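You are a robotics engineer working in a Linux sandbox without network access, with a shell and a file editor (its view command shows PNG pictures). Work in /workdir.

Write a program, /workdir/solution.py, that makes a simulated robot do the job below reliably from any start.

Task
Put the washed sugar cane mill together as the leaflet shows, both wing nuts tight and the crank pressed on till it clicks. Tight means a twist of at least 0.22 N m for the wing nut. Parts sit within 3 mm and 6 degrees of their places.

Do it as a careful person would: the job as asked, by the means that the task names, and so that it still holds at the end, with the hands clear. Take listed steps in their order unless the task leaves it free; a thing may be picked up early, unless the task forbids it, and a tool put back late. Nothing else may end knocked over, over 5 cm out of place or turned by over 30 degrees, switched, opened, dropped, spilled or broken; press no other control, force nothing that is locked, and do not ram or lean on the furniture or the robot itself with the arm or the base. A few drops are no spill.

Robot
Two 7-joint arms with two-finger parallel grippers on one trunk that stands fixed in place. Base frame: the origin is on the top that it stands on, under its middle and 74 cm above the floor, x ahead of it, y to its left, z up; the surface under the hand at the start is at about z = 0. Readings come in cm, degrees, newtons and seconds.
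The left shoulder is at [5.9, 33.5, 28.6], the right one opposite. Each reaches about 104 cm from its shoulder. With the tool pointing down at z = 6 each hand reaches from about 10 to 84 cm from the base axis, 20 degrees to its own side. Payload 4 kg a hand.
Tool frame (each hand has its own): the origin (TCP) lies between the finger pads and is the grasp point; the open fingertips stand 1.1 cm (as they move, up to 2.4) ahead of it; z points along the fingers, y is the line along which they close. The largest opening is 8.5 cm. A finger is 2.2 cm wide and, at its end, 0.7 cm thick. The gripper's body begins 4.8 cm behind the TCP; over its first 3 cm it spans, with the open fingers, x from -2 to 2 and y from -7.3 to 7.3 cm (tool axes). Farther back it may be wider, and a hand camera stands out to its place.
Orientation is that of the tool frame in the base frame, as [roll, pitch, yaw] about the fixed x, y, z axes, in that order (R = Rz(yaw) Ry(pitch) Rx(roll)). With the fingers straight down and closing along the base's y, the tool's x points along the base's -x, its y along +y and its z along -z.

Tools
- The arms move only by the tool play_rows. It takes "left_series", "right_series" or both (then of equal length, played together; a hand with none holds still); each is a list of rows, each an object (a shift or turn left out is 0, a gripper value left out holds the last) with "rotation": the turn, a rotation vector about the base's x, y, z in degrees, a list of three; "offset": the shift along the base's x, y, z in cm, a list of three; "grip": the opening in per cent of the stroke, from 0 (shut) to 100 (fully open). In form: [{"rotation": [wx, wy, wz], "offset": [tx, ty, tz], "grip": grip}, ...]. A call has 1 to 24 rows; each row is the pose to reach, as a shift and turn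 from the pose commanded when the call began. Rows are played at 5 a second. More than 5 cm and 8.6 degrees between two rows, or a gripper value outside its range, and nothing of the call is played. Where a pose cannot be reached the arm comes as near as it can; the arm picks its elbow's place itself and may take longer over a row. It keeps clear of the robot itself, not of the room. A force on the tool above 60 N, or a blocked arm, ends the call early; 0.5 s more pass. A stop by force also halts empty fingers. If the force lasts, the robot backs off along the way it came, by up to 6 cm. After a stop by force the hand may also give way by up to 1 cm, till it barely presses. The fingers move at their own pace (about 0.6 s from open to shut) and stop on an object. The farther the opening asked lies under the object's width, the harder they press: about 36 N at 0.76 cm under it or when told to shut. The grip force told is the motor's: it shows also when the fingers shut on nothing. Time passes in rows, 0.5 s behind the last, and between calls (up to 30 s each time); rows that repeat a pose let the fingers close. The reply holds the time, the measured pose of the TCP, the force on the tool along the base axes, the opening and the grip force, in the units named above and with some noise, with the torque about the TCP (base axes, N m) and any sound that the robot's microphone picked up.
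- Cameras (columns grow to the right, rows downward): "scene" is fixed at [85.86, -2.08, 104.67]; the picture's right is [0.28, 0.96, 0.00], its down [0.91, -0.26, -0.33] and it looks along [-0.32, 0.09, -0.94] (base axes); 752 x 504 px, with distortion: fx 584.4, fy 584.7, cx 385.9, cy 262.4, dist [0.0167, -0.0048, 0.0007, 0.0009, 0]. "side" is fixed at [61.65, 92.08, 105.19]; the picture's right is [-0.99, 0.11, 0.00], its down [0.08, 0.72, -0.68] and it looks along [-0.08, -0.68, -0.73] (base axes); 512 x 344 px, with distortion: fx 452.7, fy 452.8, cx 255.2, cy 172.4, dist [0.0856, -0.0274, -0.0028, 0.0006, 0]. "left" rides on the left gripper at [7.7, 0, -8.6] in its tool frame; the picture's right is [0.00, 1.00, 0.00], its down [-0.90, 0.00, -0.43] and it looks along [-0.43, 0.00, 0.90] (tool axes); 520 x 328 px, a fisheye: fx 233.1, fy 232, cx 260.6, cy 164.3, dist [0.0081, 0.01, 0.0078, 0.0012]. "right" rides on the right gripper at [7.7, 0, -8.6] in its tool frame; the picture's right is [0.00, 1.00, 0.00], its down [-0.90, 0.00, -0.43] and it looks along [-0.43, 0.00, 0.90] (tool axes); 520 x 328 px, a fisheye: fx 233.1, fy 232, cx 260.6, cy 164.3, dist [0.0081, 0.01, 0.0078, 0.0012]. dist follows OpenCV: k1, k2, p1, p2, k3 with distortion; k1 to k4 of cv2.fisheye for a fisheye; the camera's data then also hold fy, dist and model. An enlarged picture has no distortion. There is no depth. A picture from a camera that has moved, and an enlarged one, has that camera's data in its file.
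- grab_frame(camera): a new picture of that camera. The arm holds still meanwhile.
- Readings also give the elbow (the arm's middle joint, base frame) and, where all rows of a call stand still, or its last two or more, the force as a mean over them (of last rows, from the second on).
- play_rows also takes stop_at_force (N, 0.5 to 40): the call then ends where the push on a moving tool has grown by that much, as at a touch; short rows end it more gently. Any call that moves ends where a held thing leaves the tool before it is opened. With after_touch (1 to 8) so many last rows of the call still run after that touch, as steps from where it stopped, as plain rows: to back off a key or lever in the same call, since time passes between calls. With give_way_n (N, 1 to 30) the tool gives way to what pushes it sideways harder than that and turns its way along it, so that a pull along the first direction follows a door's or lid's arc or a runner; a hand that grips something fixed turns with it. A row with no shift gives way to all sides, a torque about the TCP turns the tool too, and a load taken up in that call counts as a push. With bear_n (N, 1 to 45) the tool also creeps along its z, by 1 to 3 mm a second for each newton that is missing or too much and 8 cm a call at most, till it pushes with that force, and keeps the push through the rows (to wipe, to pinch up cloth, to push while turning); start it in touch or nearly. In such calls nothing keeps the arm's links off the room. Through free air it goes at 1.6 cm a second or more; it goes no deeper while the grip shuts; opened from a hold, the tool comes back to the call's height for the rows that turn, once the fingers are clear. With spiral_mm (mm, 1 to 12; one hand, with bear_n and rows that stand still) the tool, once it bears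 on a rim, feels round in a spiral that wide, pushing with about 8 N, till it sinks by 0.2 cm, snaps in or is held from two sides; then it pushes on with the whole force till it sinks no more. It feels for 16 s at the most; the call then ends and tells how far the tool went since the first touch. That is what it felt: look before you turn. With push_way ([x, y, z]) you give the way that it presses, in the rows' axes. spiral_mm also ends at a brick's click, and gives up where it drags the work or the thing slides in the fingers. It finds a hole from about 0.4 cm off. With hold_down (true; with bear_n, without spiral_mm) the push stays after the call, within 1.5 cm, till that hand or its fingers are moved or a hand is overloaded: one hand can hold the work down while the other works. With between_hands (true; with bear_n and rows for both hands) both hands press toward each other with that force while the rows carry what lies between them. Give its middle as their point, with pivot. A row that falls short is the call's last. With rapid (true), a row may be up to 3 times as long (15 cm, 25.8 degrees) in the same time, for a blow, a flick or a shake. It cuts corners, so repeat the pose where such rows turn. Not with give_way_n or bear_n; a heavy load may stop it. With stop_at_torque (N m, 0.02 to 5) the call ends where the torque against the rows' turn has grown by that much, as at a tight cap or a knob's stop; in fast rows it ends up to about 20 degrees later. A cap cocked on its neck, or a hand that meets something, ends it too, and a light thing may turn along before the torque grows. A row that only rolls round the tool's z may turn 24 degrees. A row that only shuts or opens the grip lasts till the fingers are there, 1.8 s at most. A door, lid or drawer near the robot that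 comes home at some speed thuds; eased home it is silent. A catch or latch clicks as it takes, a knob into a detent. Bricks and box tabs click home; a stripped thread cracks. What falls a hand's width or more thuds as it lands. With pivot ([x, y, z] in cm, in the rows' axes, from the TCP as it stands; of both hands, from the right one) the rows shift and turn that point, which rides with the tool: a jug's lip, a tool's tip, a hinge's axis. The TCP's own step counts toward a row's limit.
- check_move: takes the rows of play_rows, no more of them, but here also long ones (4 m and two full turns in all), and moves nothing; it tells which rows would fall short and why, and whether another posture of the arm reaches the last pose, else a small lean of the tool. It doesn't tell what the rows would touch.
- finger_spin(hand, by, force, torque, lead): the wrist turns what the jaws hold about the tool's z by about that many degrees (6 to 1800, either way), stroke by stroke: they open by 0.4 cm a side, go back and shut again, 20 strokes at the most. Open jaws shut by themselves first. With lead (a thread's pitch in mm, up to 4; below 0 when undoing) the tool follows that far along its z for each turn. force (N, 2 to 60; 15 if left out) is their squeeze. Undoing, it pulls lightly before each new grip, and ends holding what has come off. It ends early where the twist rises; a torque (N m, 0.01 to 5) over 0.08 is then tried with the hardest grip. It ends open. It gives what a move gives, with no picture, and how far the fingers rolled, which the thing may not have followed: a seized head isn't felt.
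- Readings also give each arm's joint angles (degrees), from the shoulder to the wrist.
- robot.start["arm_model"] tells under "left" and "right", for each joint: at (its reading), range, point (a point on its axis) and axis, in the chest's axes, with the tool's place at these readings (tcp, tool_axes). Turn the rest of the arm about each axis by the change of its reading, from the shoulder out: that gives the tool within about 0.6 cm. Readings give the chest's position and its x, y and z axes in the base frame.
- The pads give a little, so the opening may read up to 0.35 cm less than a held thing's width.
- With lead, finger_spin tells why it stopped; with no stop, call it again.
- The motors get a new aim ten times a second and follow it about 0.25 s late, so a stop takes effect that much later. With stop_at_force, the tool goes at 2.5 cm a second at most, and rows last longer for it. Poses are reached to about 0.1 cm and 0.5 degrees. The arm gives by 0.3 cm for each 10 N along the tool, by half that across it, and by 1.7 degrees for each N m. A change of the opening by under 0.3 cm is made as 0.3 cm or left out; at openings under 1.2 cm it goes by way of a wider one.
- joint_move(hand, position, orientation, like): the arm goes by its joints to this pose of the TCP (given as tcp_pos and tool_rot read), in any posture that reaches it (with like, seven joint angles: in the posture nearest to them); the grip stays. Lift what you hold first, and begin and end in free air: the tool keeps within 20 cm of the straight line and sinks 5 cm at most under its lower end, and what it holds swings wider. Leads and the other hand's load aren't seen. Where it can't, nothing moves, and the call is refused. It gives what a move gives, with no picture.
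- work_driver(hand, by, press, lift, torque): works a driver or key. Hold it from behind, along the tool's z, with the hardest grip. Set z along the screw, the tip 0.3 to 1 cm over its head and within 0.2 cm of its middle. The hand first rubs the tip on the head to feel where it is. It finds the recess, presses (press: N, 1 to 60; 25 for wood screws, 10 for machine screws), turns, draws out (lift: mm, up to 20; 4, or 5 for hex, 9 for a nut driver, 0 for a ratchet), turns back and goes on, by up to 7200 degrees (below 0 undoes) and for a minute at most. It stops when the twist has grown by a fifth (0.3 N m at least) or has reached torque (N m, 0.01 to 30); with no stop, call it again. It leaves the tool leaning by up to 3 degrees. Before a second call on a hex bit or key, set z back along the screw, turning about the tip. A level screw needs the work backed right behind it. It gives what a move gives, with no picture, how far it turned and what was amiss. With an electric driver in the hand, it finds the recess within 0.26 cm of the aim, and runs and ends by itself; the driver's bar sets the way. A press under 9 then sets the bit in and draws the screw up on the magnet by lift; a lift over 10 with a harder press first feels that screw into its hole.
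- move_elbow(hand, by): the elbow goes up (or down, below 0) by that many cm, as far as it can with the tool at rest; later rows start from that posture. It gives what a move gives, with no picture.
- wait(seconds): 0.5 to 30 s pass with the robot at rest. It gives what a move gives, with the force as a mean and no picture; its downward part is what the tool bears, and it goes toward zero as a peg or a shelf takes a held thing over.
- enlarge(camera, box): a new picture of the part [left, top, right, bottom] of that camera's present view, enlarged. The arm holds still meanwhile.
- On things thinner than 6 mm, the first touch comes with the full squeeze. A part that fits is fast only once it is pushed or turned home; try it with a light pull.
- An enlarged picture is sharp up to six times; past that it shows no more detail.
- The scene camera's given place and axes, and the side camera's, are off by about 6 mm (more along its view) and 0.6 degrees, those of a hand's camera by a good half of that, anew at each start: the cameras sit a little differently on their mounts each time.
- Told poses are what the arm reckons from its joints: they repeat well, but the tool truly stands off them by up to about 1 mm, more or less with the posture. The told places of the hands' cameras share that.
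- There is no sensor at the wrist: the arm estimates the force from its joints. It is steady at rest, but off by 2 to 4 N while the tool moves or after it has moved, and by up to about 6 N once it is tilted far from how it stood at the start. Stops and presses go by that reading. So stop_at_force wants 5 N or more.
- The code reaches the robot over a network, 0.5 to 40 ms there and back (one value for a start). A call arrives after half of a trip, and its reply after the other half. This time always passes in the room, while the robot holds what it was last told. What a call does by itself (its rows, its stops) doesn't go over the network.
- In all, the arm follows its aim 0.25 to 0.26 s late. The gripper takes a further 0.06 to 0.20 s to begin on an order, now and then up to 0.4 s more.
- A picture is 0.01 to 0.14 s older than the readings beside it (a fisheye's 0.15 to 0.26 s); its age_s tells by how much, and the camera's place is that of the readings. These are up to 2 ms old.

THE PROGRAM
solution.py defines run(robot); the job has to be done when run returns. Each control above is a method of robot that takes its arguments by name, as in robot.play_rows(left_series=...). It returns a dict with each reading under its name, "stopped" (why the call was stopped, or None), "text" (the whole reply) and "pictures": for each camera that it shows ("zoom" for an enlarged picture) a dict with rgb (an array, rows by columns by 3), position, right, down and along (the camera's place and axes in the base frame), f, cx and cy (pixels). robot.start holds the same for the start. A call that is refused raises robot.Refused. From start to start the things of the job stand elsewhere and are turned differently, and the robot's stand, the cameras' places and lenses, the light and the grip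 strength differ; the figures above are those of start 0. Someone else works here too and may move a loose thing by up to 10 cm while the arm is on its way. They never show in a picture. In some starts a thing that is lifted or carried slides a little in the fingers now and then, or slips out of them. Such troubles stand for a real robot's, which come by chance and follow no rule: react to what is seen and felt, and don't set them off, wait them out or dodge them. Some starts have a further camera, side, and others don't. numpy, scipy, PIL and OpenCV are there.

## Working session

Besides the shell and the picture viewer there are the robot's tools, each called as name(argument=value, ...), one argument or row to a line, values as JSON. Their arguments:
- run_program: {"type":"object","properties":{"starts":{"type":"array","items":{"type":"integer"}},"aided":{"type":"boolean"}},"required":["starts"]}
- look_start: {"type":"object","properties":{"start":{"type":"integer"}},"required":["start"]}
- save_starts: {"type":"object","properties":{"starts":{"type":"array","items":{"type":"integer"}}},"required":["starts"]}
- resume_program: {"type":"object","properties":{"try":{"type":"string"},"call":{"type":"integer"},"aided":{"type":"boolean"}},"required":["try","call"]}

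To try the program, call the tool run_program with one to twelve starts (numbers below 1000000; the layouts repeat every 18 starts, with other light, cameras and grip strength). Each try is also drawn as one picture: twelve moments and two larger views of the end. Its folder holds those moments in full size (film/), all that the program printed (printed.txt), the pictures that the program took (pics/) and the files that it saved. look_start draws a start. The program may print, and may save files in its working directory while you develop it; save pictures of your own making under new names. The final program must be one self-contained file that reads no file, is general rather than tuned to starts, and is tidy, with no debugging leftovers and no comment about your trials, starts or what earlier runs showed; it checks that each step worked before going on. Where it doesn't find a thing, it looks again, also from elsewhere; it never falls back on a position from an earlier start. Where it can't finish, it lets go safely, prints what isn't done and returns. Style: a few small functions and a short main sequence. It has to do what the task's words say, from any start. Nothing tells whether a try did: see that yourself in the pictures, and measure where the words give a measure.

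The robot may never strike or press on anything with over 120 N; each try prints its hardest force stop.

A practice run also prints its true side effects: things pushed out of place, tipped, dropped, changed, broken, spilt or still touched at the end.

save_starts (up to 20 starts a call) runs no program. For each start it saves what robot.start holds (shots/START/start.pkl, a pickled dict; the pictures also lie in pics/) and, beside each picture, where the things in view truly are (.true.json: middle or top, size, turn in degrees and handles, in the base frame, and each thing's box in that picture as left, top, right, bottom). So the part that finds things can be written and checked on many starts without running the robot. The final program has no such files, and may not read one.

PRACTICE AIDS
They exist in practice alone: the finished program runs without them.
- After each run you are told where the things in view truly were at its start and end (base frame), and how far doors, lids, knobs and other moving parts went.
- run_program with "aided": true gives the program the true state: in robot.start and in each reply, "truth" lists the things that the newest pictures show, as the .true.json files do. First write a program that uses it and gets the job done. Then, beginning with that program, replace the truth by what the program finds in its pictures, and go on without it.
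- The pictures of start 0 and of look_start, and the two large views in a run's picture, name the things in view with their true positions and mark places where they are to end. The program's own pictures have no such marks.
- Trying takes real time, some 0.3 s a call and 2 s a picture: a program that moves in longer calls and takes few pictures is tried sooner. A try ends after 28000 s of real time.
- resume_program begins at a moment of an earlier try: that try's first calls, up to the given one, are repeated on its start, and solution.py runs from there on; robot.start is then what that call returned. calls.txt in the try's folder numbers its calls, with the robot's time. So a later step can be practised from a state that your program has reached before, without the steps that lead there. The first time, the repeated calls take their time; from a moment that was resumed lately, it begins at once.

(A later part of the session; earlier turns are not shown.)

```bash
cd /workdir && ls && wc -l src/* && cat src/a_geometry.py src/b_shapes.py
```

```text
__pycache__
benches
build.py
dev_tail.py
dev_watch.py
devlib.py
explib.py
figs.py
fitframe.py
fitparts.py
frame_fit.pkl
lg.sh
m_all.py
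meas.py
mkbench.py
mont.py
offline.py
old
pics
runs
shots
solution.py
src
start0
sum.sh
t_cal.py
t_drops.py
t_held.py
t_merit.py
t_parts.py
t_plan.py
t_shares.py
t_survey.py
th.sh
tr.py
  213 src/a_geometry.py
  191 src/b_shapes.py
  263 src/c_vision.py
  143 src/d_arm.py
  288 src/e_bench.py
  142 src/f_plans.py
  170 src/g_handling.py
  220 src/h_steps.py
   58 src/i_main.py
 1688 total
import collections
import contextlib
import functools
import itertools

import cv2
import numpy as np
from scipy.sparse.csgraph import dijkstra
from scipy.spatial import ConvexHull
from scipy.spatial.transform import Rotation

# ---------------------------------------------------------------- poses (4 x 4, cm, degrees)

X, Y, Z = np.eye(3)


def unit(v):
    v = np.asarray(v, float)
    return v / np.linalg.norm(v, axis=-1, keepdims=True)


def shift(x=0.0, y=0.0, z=0.0):
    pose = np.eye(4)
    pose[:3, 3] = x, y, z
    return pose


def turn(rotvec):
    pose = np.eye(4)
    pose[:3, :3] = Rotation.from_rotvec(np.asarray(rotvec, float), degrees=True).as_matrix()
    return pose


def nudge(six):
    """The pose of a shift and a rotation vector."""
    return shift(*six[:3]) @ turn(six[3:])


def axes(origin, y, z):
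    """The pose at origin with the given z axis and with its y axis nearest to y."""
    z = unit(z)
    x = unit(np.cross(y, z))
    pose = shift(*origin)
    pose[:3, :3] = np.c_[x, np.cross(z, x), z]
    return pose


def flat(pose):
    """The nearest upright pose at height 0."""
    return axes(pose[:3, 3] * [1, 1, 0], pose[:3, 1], Z)


def inv(pose):
    return np.linalg.inv(pose)


def apply(pose, points):
    return np.asarray(points, float) @ pose[:3, :3].T + pose[:3, 3]


def rotvec_of(pose):
    return Rotation.from_matrix(pose[:3, :3]).as_rotvec(degrees=True)


def gap(a, b):
    """Distance and angle between two poses."""
    step = inv(a) @ b
    return np.linalg.norm(step[:3, 3]), np.linalg.norm(rotvec_of(step))


def between(a, b, step, angle):
    """Poses on the straight way from a to b, at most step and angle apart; b is the last."""
    length, rotation = gap(a, b)[0], rotvec_of(b @ inv(a))
    count = int(max(length / step, np.linalg.norm(rotation) / angle)) + 1
    poses = np.array([turn(rotation * k / count) @ a for k in range(1, count + 1)])
    poses[:, :3, 3] = np.linspace(a[:3, 3], b[:3, 3], count + 1)[1:]
    return list(poses)


def tilt_of(a, b):
    """The angle between two directions."""
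    return np.degrees(np.arccos(np.clip(unit(a) @ unit(b), -1, 1)))


# ---------------------------------------------------------------- shapes made of convex solids

def box(xs, ys, zs, bevel=0.0):
    corners = np.array(list(itertools.product(sorted(xs), sorted(ys), sorted(zs))), float)
    if not bevel:
        return corners
    outward = np.sign(corners - corners.mean(0))
    arcs = unit([v for v in itertools.product((0, 1), repeat=3) if 0 < sum(v) < 3])
    return ((corners - outward * bevel)[:, None] + bevel * outward[:, None] * arcs).reshape(-1, 3)


def prism(outline, axis, span):
    """The outline, given in the two other axes, drawn out along one axis."""
    return np.vstack([np.insert(np.array(outline, float), axis, end, axis=1) for end in span])


def lathe(profile, axis=2, centre=(0.0, 0.0), sides=24):
    """A round body from (place along the axis, radius) pairs."""
    angle = np.arange(sides) * 2 * np.pi / sides
    ring = np.c_[np.cos(angle), np.sin(angle)] * 2 / (1 + np.cos(np.pi / sides))
    return np.vstack([np.insert(ring * radius + centre, axis, at, axis=1) for at, radius in profile])


def rounded(half_x, half_y, radius):
    """The outline of a rectangle with round corners."""
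    return np.array([(np.sign(np.cos(middle)) * (half_x - radius) + radius * np.cos(middle + more),
                      np.sign(np.sin(middle)) * (half_y - radius) + radius * np.sin(middle + more))
                     for middle in np.radians([45, 135, 225, 315]) for more in np.radians([-45, -15, 15, 45])])


def circle(centre, radius, axis):
    ring = lathe([(centre[axis], radius)], axis, np.delete(centre, axis), 12)
    return np.vstack([ring, ring[:1]])


class Shape:
    """A union of convex solids, with points strewn along its edges.

    Of a smooth solid only the outline counts as an edge. Marks are lines drawn on the
    surface, as (points, normal).
    """

    def __init__(self, sharp=(), smooth=(), marks=(), spacing=0.2):
        self.solids = [np.asarray(s, float) for s in (*sharp, *smooth)]
        self.planes, rows = [], []
        for index, corners in enumerate(self.solids):
            hull = ConvexHull(corners)
            self.planes.append(np.unique(hull.equations.round(6), axis=0))
            for face, side in np.argwhere(hull.neighbors > np.arange(len(hull.neighbors))[:, None]):
                n1, n2 = hull.equations[[face, hull.neighbors[face, side]], :3]
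                if n1 @ n2 < 0.9999:
                    a, b = corners[np.delete(hull.simplices[face], side)]
                    rows += self._strew(a, b, n1, n2, index < len(sharp) and n1 @ n2 < 0.6, spacing)
        rows = np.array(rows)
        self.all_planes = np.vstack(self.planes)
        self.first_plane = np.cumsum([0] + [len(p) for p in self.planes[:-1]])
        point, n1, n2 = rows[:, :3], rows[:, 6:9], rows[:, 9:12]
        rows = rows[(self.distance(point + 0.02 * n1 - 0.004 * n2) > 0)
                    & (self.distance(point + 0.02 * n2 - 0.004 * n1) > 0)]
        drawn = [row for line, normal in marks for a, b in zip(line, line[1:])
                 for row in self._strew(np.array(a, float), np.array(b, float), normal, normal, True, spacing)]
        self.edges = np.vstack([rows, *drawn])
        self.corners = np.vstack(self.solids)
        self.corners = self.corners[ConvexHull(self.corners).vertices]
        self.skin = np.vstack([self.edges[:, :3], self.corners])
        self.skin = self.skin[np.unique((self.skin / min(spacing, 0.3)).round(), axis=0, return_index=True)[1]]
        self.skin = np.vstack([self.skin, self.corners])
        self.low, self.high = self.corners.min(0), self.corners.max(0)
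        self.centre = (self.low + self.high) / 2
        self.radius = np.linalg.norm(self.corners - self.centre, axis=1).max()

    @staticmethod
    def _strew(a, b, n1, n2, crease, spacing):
        length = np.linalg.norm(b - a)
        count = max(1, round(length / spacing))
        return [np.r_[a + (b - a) * (k + 0.5) / count, (b - a) / length, n1, n2, crease, length / count / spacing]
                for k in range(count)]

    def distance(self, points):
        """A lower bound of each point's distance from the shape; below 0 inside."""
        heights = points @ self.all_planes[:, :3].T + self.all_planes[:, 3]
        return np.maximum.reduceat(heights, self.first_plane, axis=1).min(1)

    def entry(self, eye, points, margin=0.0):
        """At what share of the way from eye to each point the shape, grown by margin, begins; inf if not."""
        height = self.all_planes[:, :3] @ eye + self.all_planes[:, 3] - margin
        slope = (points - eye) @ self.all_planes[:, :3].T
        crossing = -height / np.where(np.abs(slope) < 1e-9, 1e-9, slope)
        enter = np.maximum.reduceat(np.where(slope <= -1e-9, crossing, 0), self.first_plane, axis=1)
        leave = np.minimum.reduceat(np.where(slope > -1e-9, crossing, np.inf), self.first_plane, axis=1)
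        return np.where(enter < leave, enter, np.inf).min(1)

    def top(self, pose):
        """Some points on the faces that look up when the shape has this pose."""
        corners, back = apply(pose, self.corners), inv(pose)
        below = np.random.default_rng(0).uniform(corners.min(0), corners.max(0), (400, 3))
        eye = apply(back, 500 * Z)
        rays = apply(back, below) - eye
        share = self.entry(eye, eye + rays)
        points = eye + rays[share < 2] * share[share < 2, None]
        return points[self.distance(points + 0.05 * back[:3, 2]) > 0.04][:50]

    def seen_edges(self, eye, most=None):
        """The edge points in view from eye, their directions and their shares of the length."""
        sight = eye - self.edges[:, :3]
        front1 = np.einsum('ij,ij->i', sight, self.edges[:, 6:9]) > 0
        front2 = np.einsum('ij,ij->i', sight, self.edges[:, 9:12]) > 0
        rows = self.edges[(front1 != front2) | (front1 & (self.edges[:, 12] > 0))]
        if most and len(rows) > most:
            rows = rows[np.linspace(0, len(rows) - 1, most).astype(int)]
        rows = rows[self.entry(eye, rows[:, :3], -0.01) > 1]
        return rows[:, :3], rows[:, 3:6], rows[:, 13]


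def clearance(these, those, enough=3.0):
    """The least distance between two lists of (shape, pose), but no more than enough."""
    least = enough
    for (a, pose_a), (b, pose_b) in itertools.product(these, those):
        if np.linalg.norm(apply(pose_a, a.centre) - apply(pose_b, b.centre)) < a.radius + b.radius + least:
            step = inv(pose_b) @ pose_a
            for one, other, place in ((a, b, step), (b, a, inv(step))):
                points = apply(place, one.skin)
                points = points[((points > other.low - least) & (points < other.high + least)).all(1)]
                least = min(least, other.distance(points).min()) if len(points) else least
    return least


def lowest(shape, pose):
    return apply(pose, shape.corners)[:, 2].min()
# ---------------------------------------------------------------- the shapes of the things

SIDES = (-1, 1)
AXIS_Y = 3.77
PAN_Y = -0.25
POST_X = 5.21
STUDS = [(side * POST_X, AXIS_Y - side * 1.91) for side in SIDES]
BOARD_TOP = 0.8
CARD = shift(y=-9.5, z=0.3) @ turn(X * 60)


def frame_shape():
    """The origin is under the middle of the base; x runs along the rollers and y to the back."""
    sharp, smooth = [], [box((-7.5, 7.5), (-9.25, 9.25), (0.3, 1.3), 0.22)]
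    for side, stud in zip(SIDES, STUDS):
        post = (side * 4.32, side * 6.1)
        for half in SIDES:
            def y(*offsets):
                return [AXIS_Y + half * offset for offset in offsets]
            smooth.append(box(post, y(1.22, 2.8), (1.3, 13.0), 0.13))
            sharp += [box(side * POST_X + face * np.array([0.33, 0.89]), y(0.84, 1.36), (1.3, 13.0)) for face in SIDES]
            smooth.append(prism(list(zip(y(0.84, 0.73, 0.73, 0.84), (6.37, 5.95, 1.3, 1.3))), 0, post))
            smooth.append(prism(list(zip(y(0.73, 0.42, 0.42, 0.73), (5.95, 5.64, 1.3, 1.3))), 0, post))
            smooth.append(prism(list(zip(y(0.42, 0.0, 0.0, 0.42), (5.64, 5.53, 1.3, 1.3))), 0, post))
        smooth.append(prism([(AXIS_Y + half * reach, z) for half in SIDES for reach, z in ((4.6, 1.25), (2.8, 5.3))],
                            0, post))
        smooth.append(lathe([(12.9, 0.3), (15.1, 0.3), (15.2, 0.2)], 2, stud, 16))
        smooth.append(box((-2.92, 2.92), (PAN_Y + side * 7.7, PAN_Y + side * 8.3), (1.2, 2.08), 0.08))
        smooth.append(box((side * 4.3, side * 4.9), (-7.2, -4.8), (1.2, 2.08), 0.08))
    return Shape(sharp, smooth, spacing=0.25)


def pan_shape():
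    outer, inner = rounded(4.1, 7.5, 0.83), rounded(4.0, 7.4, 0.73)
    walls = [prism([outer[k - 1], outer[k], inner[k], inner[k - 1]], 2, (0.4, 2.2)) for k in range(len(outer))]
    ribs = [box((side * 3.35, side * 4.05), (-3.5 + half * 0.21, -3.5 + half * 0.49), (0.3, 2.2))
            for side in SIDES for half in SIDES]
    floor = np.vstack([prism(outer, 2, (0.41,)), prism(rounded(3.75, 7.15, 0.5), 2, (0.0,))])
    return Shape(walls + ribs, [floor], spacing=0.2)


def sieve_shape():
    return Shape([box((-3.7, 3.7), (-0.15, 0.15), (0.0, 4.2))], spacing=0.1)


def roller_shape(radius, *shaft):
    return Shape([], [lathe([(-4.08, radius), (4.08, radius)], 0), *(lathe(piece, 0) for piece in shaft)], spacing=0.2)


def drive_shape():
    """The long end of the shaft tells this roller from the other, so its edges count more."""
    shape = roller_shape(1.98, [(-6.3, 0.75), (7.38, 0.75)], [(7.3, 0.58), (8.9, 0.58), (9.08, 0.45)])
    shape.edges[shape.edges[:, 0] > 6.6, -1] *= 4
    return shape


def block_shape():
    across = np.linspace(-1, 1, 7)
    hollow = list(zip(across * 0.61, 1.6 - 0.27 * (1 - across ** 2)))
    slices = [prism([(y, end * z) for y, z in pair for end in SIDES], 0, (-0.9, 0.9)) for pair in zip(hollow, hollow[1:])]
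    cheeks = [box((-0.9, 0.9), (side * 0.58, side * 0.8), (-1.6, 1.6), 0.07) for side in SIDES]
    ribs = [box((-0.29, 0.29), (side * 0.65, side * 1.19), (-1.6, 1.6), 0.07) for side in SIDES]
    return Shape([], slices + cheeks + ribs, spacing=0.08)


def plate_shape():
    lugs = [box((side * 4.4, side * 6.0), (-0.75, 0.75), (-1.5, 0.1)) for side in SIDES]
    holes = [(circle((x, y - AXIS_Y, 0.8), 0.4, 2), Z) for x, y in STUDS]
    return Shape([box((-6.6, 6.6), (-2.8, 2.8), (0.0, 0.8)), *lugs], marks=holes, spacing=0.2)


def nut_shape():
    wing = [(0.55, 0.23), (1.11, 0.42), (1.79, 1.41), (1.8, 1.62), (1.74, 2.02), (1.61, 2.18), (1.43, 2.23),
            (0.94, 2.13), (0.5, 1.2)]
    wings = [prism([(side * x, z) for x, z in wing], 1, (-0.175, 0.175)) for side in SIDES]
    return Shape([lathe([(0.0, 0.76), (1.23, 0.76)]), *wings], spacing=0.06)


def crank_shape():
    """The origin is the mouth of the bore, x is its axis and the arm hangs along -z."""
    hub = lathe([(0.0, 1.2), (0.1, 1.3), (2.13, 1.3), (2.23, 1.2)], 0)
    handle = lathe([(2.13, 0.75), (2.33, 1.05), (2.68, 1.3), (8.1, 1.3), (8.45, 1.1), (8.65, 0.75)], 0, (0.0, -7.5))
    return Shape([], [hub, box((1.2, 2.02), (-0.88, 0.88), (-8.33, 0.0), 0.25), handle], spacing=0.15)


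def board_shape(half_x, half_y, top, chocks, pegs=()):
    """A board with small chocks and pegs on it that reach up to top."""
    chocks = [box((x - 0.6, x + 0.6), (y - 0.38, y + 0.38), (0.7, top)) for x, y in chocks]
    pegs = [lathe([(0.7, 0.3), (top, 0.3)], 2, peg, 6) for peg in pegs]
    return Shape([box((-half_x, half_x), (-half_y, half_y), (0.0, BOARD_TOP))], chocks + pegs, spacing=0.5)


def leaflet_shape():
    return Shape([apply(CARD, box((-21, 21), (0, 30), (-0.3, 0))), box((-20, 20), (-9.2, 9.65), (0.0, 0.2))], spacing=0.7)


# ---------------------------------------------------------------- the shapes of the robot

WRIST = Shape([lathe([(-9.8, 3.75), (-12.0, 3.8), (-14.0, 4.6), (-36.0, 4.8)], sides=12),
               box((-5.5, -2.0), (-2, 2), (-11.7, -7.7)),
               prism([(6.3, -9.4), (9.0, -8.2), (10.1, -10.5), (7.3, -11.9), (3.5, -13.0), (3.5, -11.5)], 1, (-1.4, 1.4)),
               box((3.5, 8.3), (-4.6, 4.6), (-16.2, -13.9))], spacing=0.6)
LIMB = Shape([lathe([(14.0, 5.5), (42.0, 5.5)], sides=8)], spacing=1.5)
COLUMN = Shape([lathe([(0.0, 5.0), (16.0, 5.0), (28.0, 6.5), (33.0, 5.0)], sides=10)], spacing=1.5)
MAST = Shape([box((-12, 5), (-4.5, 4.5), (0, 12)), lathe([(0.0, 3.5), (90.0, 3.5)], sides=8)], spacing=1.5)


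def fingertip(width):
    """How far the fingertips stand ahead of the TCP at this opening."""
    return np.sqrt(5.75 ** 2 - (width / 2 - 0.57) ** 2) - 3.3


@functools.lru_cache(None)
def fingers_shape(width):
    half, tip = width / 2, fingertip(width)
    knuckle = np.array([5.5 + 0.7 * width / 8.5, -6.4 - 2.4 * width / 8.5])

    def link(a, b, half_x):
        return prism([end + (y, z) for end in map(np.array, (a, b)) for y, z in rounded(0.6, 0.6, 0.55)[::2]], 0,
                     (-half_x, half_x))

    finger = [box((-1.1, 1.1), (half, half + 0.7), (tip - 3.75, tip)),
              prism([(half + 0.6, tip - 0.4), (half + 1.3, tip - 1.5), (half + 1.3, tip - 4.2), (half + 0.6, tip - 4.2)],
                    0, (-0.75, 0.75)),
              link((half + 0.65, tip - 4.3), (1.32, -7.75), 1.95),
              link((half + 0.65, tip - 4.3), (half + 2.45, tip - 4.9), 1.35),
              link((half + 2.45, tip - 4.9), knuckle, 1.35),
              link(knuckle, (3.0, -8.6), 1.35)]
    palm = prism([(-2.2, -5.0), (2.2, -5.0), (4.2, -8.3), (3.75, -10), (-3.75, -10), (-4.2, -8.3)], 0, (-2, 2))
    return Shape([*(solid * [1, side, 1] for solid in finger for side in SIDES), palm], spacing=0.4)


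def gripper(pose, width):
    """The fingers and the wrist at this pose and opening, as a list of (shape, pose)."""
    return [(fingers_shape(round(float(np.clip(width, 0, 8.5)), 1)), pose), (WRIST, pose)]


# ---------------------------------------------------------------- the kinds of things

class Kind:
    """A kind of thing: its shape, its colours, the ways it rests and the turns that leave it the same.

    wobble is by how many degrees it may be off a rest; rolls is the axis that it rolls about when it lies.
    """

    def __init__(self, name, shape, colours, rests=((0, 0, 0),), same=(), wobble=0.01, rolls=None):
        self.name, self.shape, self.colours, self.wobble, self.rolls = name, shape, colours.split(), wobble, rolls
        turned = [turn(rest) @ shift(*-shape.centre) for rest in rests]
        self.rests = [shift(z=-lowest(shape, pose)) @ pose for pose in turned]
        self.tops = [shape.top(rest) for rest in self.rests]
        self.same = [np.eye(4)] + [turn(rotvec) for rotvec in same]

    def middle(self, pose):
        return apply(pose, self.shape.centre)

    def level(self, pose):
        """The pose of a lying round thing without its roll."""
        up = pose[2, :3]
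        if self.rolls is None or abs(up @ self.rolls) > 0.7:
            return pose
        return pose @ turn(self.rolls * -np.degrees(np.arctan(up @ np.roll(self.rolls, 1) / (up @ np.roll(self.rolls, 2)))))

    def variants(self, pose):
        """The poses in which the thing is as good as at this one."""
        return [self.level(pose) @ same for same in self.same]

    def nearest(self, pose, like):
        """The variant of a pose that is turned most like another pose."""
        return min(self.variants(pose), key=lambda variant: gap(variant, like)[1])

    def gap(self, a, b):
        """Distance and angle between two poses of this kind."""
        return gap(self.nearest(a, self.level(b)), self.level(b))


ROLLS = [X * 12, X * -12, X * 25, X * -25]
FRAME = Kind('frame', frame_shape(), 'blue')
LEAFLET = Kind('leaflet', leaflet_shape(), 'light')
WIDE_BOARD = Kind('wide board', board_shape(13, 12, 1.8, itertools.product((2.9, 8.1), (-8.1, -6.9))), 'dark', same=[Z * 180])
LONG_BOARD = Kind('long board', board_shape(11.5, 15, 1.6, itertools.product((-3.9, 2.1), (2.0, 5.4, 9.4, 12.9)),
                                            [(7.6, -3.8), (7.6, -10.8)]), 'dark', same=[Z * 180])
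PAN = Kind('juice pan', pan_shape(), 'light', wobble=2)
SIEVE = Kind('sieve', sieve_shape(), 'light', [(0, 0, 0), X * 90], [Z * 180])
LOWER = Kind('lower roller', roller_shape(1.95, [(-6.3, 0.75), (6.3, 0.75)]), 'light', same=[Z * 180, *ROLLS], rolls=X)
DRIVE = Kind('drive roller', drive_shape(), 'light', same=ROLLS, rolls=X)
BLOCK = Kind('bearing block', block_shape(), 'warm', [(0, 0, 0), Y * 90, X * 90], np.eye(3) * 180, 0.3)
PLATE = Kind('top plate', plate_shape(), 'blue', same=[Z * 180], wobble=2)
NUT = Kind('wing nut', nut_shape(), 'light', [(0, 0, 0), X * 90, X * 121], [Z * 180], 1, Z)
CRANK = Kind('crank', crank_shape(), 'blue warm', [X * 90, X * -90, Y * -80.3], wobble=1)
BOARDS = (LONG_BOARD, WIDE_BOARD)
PARTS = (PLATE, CRANK, BLOCK, BLOCK, PAN, DRIVE, LOWER, NUT, NUT, SIEVE)
```

```bash
cd /workdir && cat src/c_vision.py
```

```text
# ---------------------------------------------------------------- fitting shapes to pictures


class Picture:
    """An undistorted picture. Its pose is the told one with the camera's true mount."""

    def __init__(self, data, mount, screens=()):
        self.data, self.mount, self.screens = data, mount, list(screens)
        self.told = axes(data['position'], data['down'], data['along'])
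        self.f, self.middle = data['f'], np.array([data['cx'], data['cy']])
        self.size = np.array(data['rgb'].shape[1::-1])

    @property
    def pose(self):
        return self.told @ self.mount

    def channels(self):
        return (cv2.GaussianBlur(channel.astype(np.float32), (0, 0), 0.8) for channel in cv2.split(self.data['rgb']))

    def layers(self):
        """Brightness and two hues, in which edges show alike."""
        red, green, blue = self.channels()
        total = red + green + blue
        return cv2.merge([np.sqrt(total / 3 + 4) * 0.1, *((hue - green) * 1.5 / (total + 40) for hue in (blue, red))])

    def colours(self):
        """A mask for each class of colour."""
        red, green, blue = (channel + 12 for channel in self.channels())
        masks = {'blue': (blue > 1.2 * green) & (blue > 1.55 * red), 'warm': (red > 1.4 * blue) & (red > green),
                 'green': (green > 1.03 * np.maximum(red, blue)) & (green ** 2 > 1.3 * red * blue)}
        grey = ~(masks['blue'] | masks['warm'] | masks['green'])
        table = np.median(green[masks['green']]) if masks['green'].mean() > 0.02 else 130
        light = np.clip((green / table - 0.65) / 0.25, 0, 1).astype(np.float16)
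        return {**masks, 'light': grey * light, 'dark': grey * (1 - light)}

    def grain(self, point):
        """How many cm a pixel spans at this point."""
        return np.linalg.norm(self.pose[:3, 3] - point) / self.f

    def shrunk(self, scale):
        if scale >= 1:
            return self
        rgb = cv2.resize(self.data['rgb'], None, fx=scale, fy=scale, interpolation=cv2.INTER_AREA)
        cx, cy = (self.middle + 0.5) * scale - 0.5
        return Picture({**self.data, 'rgb': rgb, 'f': self.f * scale, 'cx': cx, 'cy': cy}, self.mount, self.screens)

    def cropped(self, points, margin):
        """The part of the picture that reaches by margin pixels beyond these points."""
        pixels = self.project(points)
        left, top = np.clip(pixels.min(0) - margin, 0, self.size - 100).astype(int)
        right, bottom = np.clip(pixels.max(0) + margin, (left + 100, top + 100), self.size).astype(int)
        rgb, (cx, cy) = self.data['rgb'][top:bottom, left:right], self.middle - (left, top)
        return Picture({**self.data, 'rgb': rgb, 'cx': cx, 'cy': cy}, self.mount, self.screens)

    def project(self, points, pose=None):
        local = apply(inv(self.pose if pose is None else pose), points)
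        return local[..., :2] / np.maximum(local[..., 2:], 0.1) * self.f + self.middle

    def on_level(self, pixels, height):
        """Where the rays of these pixels meet the level plane at that height."""
        rays = np.insert((np.asarray(pixels, float) - self.middle) / self.f, 2, 1.0, axis=-1) @ self.pose[:3, :3].T
        return self.pose[:3, 3] + rays * (height - self.pose[2, 3]) / np.minimum(rays[..., 2:], -1e-3)

    def holds(self, pixels, border=3):
        return ((pixels >= border) & (pixels < self.size - 1 - border)).all(-1)

    def covered(self, placed, margin=0):
        """A mask of the pixels that these (shape, pose) cover, wider by margin pixels."""
        mask = np.zeros(self.size[::-1], np.uint8)
        for shape, pose in placed:
            for solid in shape.solids:
                ahead = apply(inv(self.pose) @ pose, solid)[:, 2] > 0.5
                if ahead.sum() > 2:
                    outline = self.project(apply(pose, solid[ahead])).clip(-1e4, 1e4).round().astype(np.int32)
                    cv2.fillConvexPoly(mask, cv2.convexHull(outline), 1)
        return cv2.dilate(mask, np.ones((2 * int(margin) + 1,) * 2)) > 0

    def outline(self, shape, pose, most):
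        """The edge points of a placed shape that face the camera: points, pixels, normals, weights."""
        eye = self.pose[:3, 3]
        points, directions, weights = shape.seen_edges(apply(inv(pose), eye), most)
        world = apply(pose, points)
        pixels = self.project(world)
        along = self.project(apply(pose, points + 0.01 * directions)) - pixels
        length = np.linalg.norm(along, axis=1) + 1e-9
        weights = weights * np.minimum(1, length * np.linalg.norm(world - eye, axis=1) / (0.01 * self.f))
        return points, pixels, along[:, ::-1] * [1, -1] / length[:, None], weights

    def edges(self, shape, pose, screens=()):
        """The part of the outline that lies in the picture and behind no screen."""
        outline = self.outline(shape, pose, 1500)
        keep = self.holds(outline[1])
        for other, place in (*self.screens, *screens):
            back = inv(place)
            keep[keep] = other.entry(apply(back, self.pose[:3, 3]), apply(back @ pose, outline[0][keep]), 0.06) > 1
        return [column[keep] for column in outline]

    def match(self, pixels, normals, reach):
        """How far along its normal each edge point finds an edge, and how clear that edge is."""
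        line = pixels[:, None] + np.arange(-reach - 2, reach + 3)[:, None] * normals[:, None]
        aside = normals[:, None, ::-1] * [1, -1]
        profile = sum(cv2.remap(self.layers, (line + k * aside).astype(np.float32), None, cv2.INTER_LINEAR,
                                borderMode=cv2.BORDER_REPLICATE) for k in (-1.5, 0, 1.5)) / 3
        slope = np.linalg.norm(profile[:, 2:] - profile[:, :-2], axis=2)
        before, here, after = slope[:, :-2], slope[:, 1:-1], slope[:, 2:]
        steps = np.arange(-reach, reach + 1)
        merit = np.where((here >= before) & (here > after), here, 0) * np.exp(-0.7 * (steps / reach) ** 2)
        row, best = np.arange(len(pixels)), merit.argmax(1)
        a, b, c = before[row, best], here[row, best], after[row, best]
        offset = steps[best] + np.clip(0.5 * (a - c) / np.minimum(a - 2 * b + c, -1e-9), -0.5, 0.5)
        return offset, np.clip((b - 0.02) / 0.06, 0, 1) * (merit[row, best] > 0)


def fit(scene, spread, reaches, start=0.0):
    """Finds the numbers that lay shapes on the edges in pictures.

    scene(numbers) lists (picture, camera pose, shape, shape pose, screens); spread holds the expected
    size of each number. Returns the numbers and, for each entry, the share of edges that it confirms.
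    """
    spread = np.asarray(spread, float)
    scaled = start / spread
    for reach in reaches:
        found = []
        for picture, camera, shape, pose, screens in scene(scaled * spread):
            back = picture.pose @ inv(camera)
            points, pixels, normals, weights = picture.edges(shape, back @ pose, screens)
            offset, clear = picture.match(pixels, normals, reach) if len(points) else (weights, weights)
            found.append((points, normals, (pixels * normals).sum(1) + offset, weights, clear))
        weights, clear = (np.concatenate([entry[k] for entry in found]) for k in (3, 4))

        def misses(trial):
            return np.concatenate([(picture.project(apply(pose, points), camera) * normals).sum(1) - goal
                                   for (picture, camera, _, pose, _), (points, normals, goal, _, _)
                                   in zip(scene(trial * spread), found)])

        left = misses(scaled)
        slopes = np.array([misses(scaled + step) - left for step in np.eye(len(spread)) * 0.01]).T * 100
        for width in np.maximum(0.7, reach * np.array([1.0, 0.6, 0.4, 0.3, 0.3])):
            trust = weights * clear / (1 + (left / width) ** 2) ** 2 / (width + 1) ** 2
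            step = -np.linalg.solve(slopes.T @ (slopes * trust[:, None]) + np.eye(len(spread)),
                                    slopes.T @ (trust * left) + scaled)
            scaled, left = scaled + step, left + slopes @ step
    ends = np.cumsum([len(entry[0]) for entry in found])[:-1]
    confirmed = np.split(weights * clear / (1 + (left / 1.5) ** 4), ends)
    return scaled * spread, [part.sum() / (whole.sum() + 8) for part, whole in zip(confirmed, np.split(weights, ends))]


def moved(shape, pose, six, pivot=None):
    """The pose shifted along the axes of the pivot and turned about them; by default it is the shape's middle."""
    pivot = shift(*apply(pose, shape.centre)) if pivot is None else pivot
    return pivot @ nudge(six) @ inv(pivot) @ pose


def refine(pictures, shape, pose, spread, screens, doubt, pivot=None):
    """The pose, within about doubt cm of the given one, at which the shape best fits the pictures.

    Also returns the share of its edges that the worst of the pictures confirms.
    """
    middle, results = apply(pose, shape.centre), []
    pictures = [picture.cropped(apply(pose, shape.corners), (2 + 4 * doubt) / picture.grain(middle)) for picture in pictures]
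    finest = min(picture.grain(middle) for picture in pictures)
    levels = [[picture.shrunk(picture.grain(middle) / grain) for picture in pictures]
              for grain in (*[doubt / k for k in (4, 10, 25) if doubt / k > 1.4 * finest], finest)]
    for first in range(min(2, len(levels))):
        six = np.zeros(6)
        for level in levels[first:]:
            six, shares = fit(lambda n: [(p, p.pose, shape, moved(shape, pose, n, pivot), screens) for p in level],
                              spread, (5, 4, 3, 2), six)
        results.append((moved(shape, pose, six, pivot), min(shares)))
    return max(results, key=lambda result: result[1])


def at_rest(pictures, kind, pose, screens, doubt):
    """Like refine, for a thing that rests on the table or on a board."""
    roll, way = kind.wobble, X
    if kind.rolls is not None and abs(pose[2, :3] @ kind.rolls) < 0.7:
        roll, way = 12, pose[:3, :3] @ kind.rolls
    spread = [doubt, doubt, 0.02 + 0.05 * kind.wobble, roll, kind.wobble, 5]
    return refine(pictures, kind.shape, pose, spread, screens, doubt, axes(kind.middle(pose), np.cross(Z, way), Z))


# ---------------------------------------------------------------- searching pictures for shapes

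class Clues:
    """Small maps of where a picture shows the colours of a kind, and edges in eight directions."""

    def __init__(self, picture, kind, area, cell, hidden):
        scale = min(1.0, picture.grain(area) * 20 / kind.shape.radius)
        self.picture, self.kind = picture.shrunk(scale), kind
        self.half = int(cell / self.picture.grain(area)) + 1
        free, colour = (cv2.resize(mask.astype(np.float32), None, fx=scale, fy=scale, interpolation=cv2.INTER_AREA)
                        for mask in (~hidden, sum(picture.colours[name] for name in kind.colours) * ~hidden))
        dx, dy = (cv2.Sobel(self.picture.layers, cv2.CV_32F, *order, scale=0.25) for order in ((1, 0), (0, 1)))
        side = 2 * self.half + 1
        maps = np.zeros((10, *np.add(free.shape, 2 * side)), np.float32)
        maps[9] = 1
        inner = maps[:, side:-side, side:-side]
        inner[8], inner[9] = colour, 1 - free
        for k, angle in enumerate(np.arange(8, dtype=np.float32) * np.pi / 8):
            across, along = (np.linalg.norm(dx * np.cos(a) + dy * np.sin(a), axis=2) for a in (angle, angle + np.pi / 2))
            inner[k] = cv2.GaussianBlur(np.clip((across - 1.2 * along - 0.015) / 0.06, 0, 1) * free, (0, 0), 0.8)
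        self.windows = np.lib.stride_tricks.sliding_window_view(maps, (side, side), (1, 2))

    def mean(self, layer, pixels):
        """The mean of a map over the pixels, for every shift of them within the cell."""
        column, row = np.clip(pixels.round().astype(int) + self.half + 1, 0, np.array(self.windows.shape[2:0:-1]) - 1).T
        return self.windows[layer, row, column].sum(0) / max(len(row), 1)

    def likeness(self, pose, top):
        """How like the thing the picture is, for every shift from this pose within the cell."""
        picture, shape = self.picture, self.kind.shape
        pixels, normals = picture.outline(shape, pose, 70)[1:3]
        direction = np.round(np.arctan2(normals[:, 1], normals[:, 0]) * 8 / np.pi).astype(int) % 8
        around = np.vstack([pixels + 2.5 * normals, pixels - 2.5 * normals])
        eye, far = (apply(inv(pose), p) for p in (picture.pose[:3, 3], picture.on_level(around, -20.0)))
        around = around[shape.entry(eye, far, picture.grain(pose[:3, 3])) > 1]
        inside = picture.project(apply(pose, top))
        seen = 1 - 0.6 * self.mean(9, inside)
        filled = self.mean(8, inside) - 1.3 * self.mean(8, around)
        return filled * (0.5 * seen + self.mean(direction, pixels)) / seen ** 2

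    def best_shift(self, pose, top):
        likeness, middle = self.likeness(pose, top), self.kind.middle(pose)
        peak = np.unravel_index(likeness.argmax(), likeness.shape)
        there = self.picture.on_level(self.picture.project(middle) + peak[::-1] - self.half, middle[2])
        return likeness[peak], shift(*(there - middle)) @ pose, top

    def search(self, spots):
        """The likeliest rough poses of the thing at rest near the spots, each with points on its top."""
        kind, best = self.kind, []
        spots = [spot for spot in spots if self.mean(8, self.picture.project([spot])).sum() > 0.1 * min(self.half, 15) ** 2]
        hits = [self.best_shift(shift(*spot) @ turn(Z * yaw) @ rest, top)
                for spot in spots for rest, top in zip(kind.rests, kind.tops) for yaw in range(0, 360, 8)]
        for likeness, pose, top in sorted(hits, key=lambda hit: -hit[0])[:200]:
            new = all(np.any(np.array(kind.gap(pose, other)) > (0.2 * kind.shape.radius, 15)) for other, _ in best)
            if new and likeness > 0.15 and len(best) < 6:
                best.append((pose, top))
        return best


def mosaic(tiles):
    """One picture's data from enlarged parts of the same view."""
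    f = tiles[0]['f']
    corners = np.array([(np.array(corner) - (tile['cx'], tile['cy'])) * f / tile['f']
                        for tile in tiles for corner in ((0, 0), tile['rgb'].shape[1::-1])])
    low = corners.min(0)
    width, height = (corners.max(0) - low).astype(int)
    rgb = np.zeros((height, width, 3), np.uint8)
    for tile in tiles:
        k = f / tile['f']
        cv2.warpAffine(tile['rgb'], np.c_[k * np.eye(2), -k * np.array([tile['cx'], tile['cy']]) - low], (width, height),
                       rgb, cv2.INTER_LINEAR, cv2.BORDER_TRANSPARENT)
    return {**tiles[0], 'rgb': rgb, 'cx': -low[0], 'cy': -low[1]}


def table_outline(picture):
    """The outline of the green table top, as far as the picture shows it."""
    green = cv2.morphologyEx(picture.colours['green'].astype(np.uint8), cv2.MORPH_OPEN, np.ones((7, 7)))
    patches = cv2.findContours(green, cv2.RETR_EXTERNAL, cv2.CHAIN_APPROX_SIMPLE)[0]
    large = [patch for patch in patches if cv2.contourArea(patch) > 0.15 * max(map(cv2.contourArea, patches))]
    return picture.on_level(cv2.convexHull(np.vstack(large))[:, 0], 0.0)[:, :2].astype(np.float32)
```

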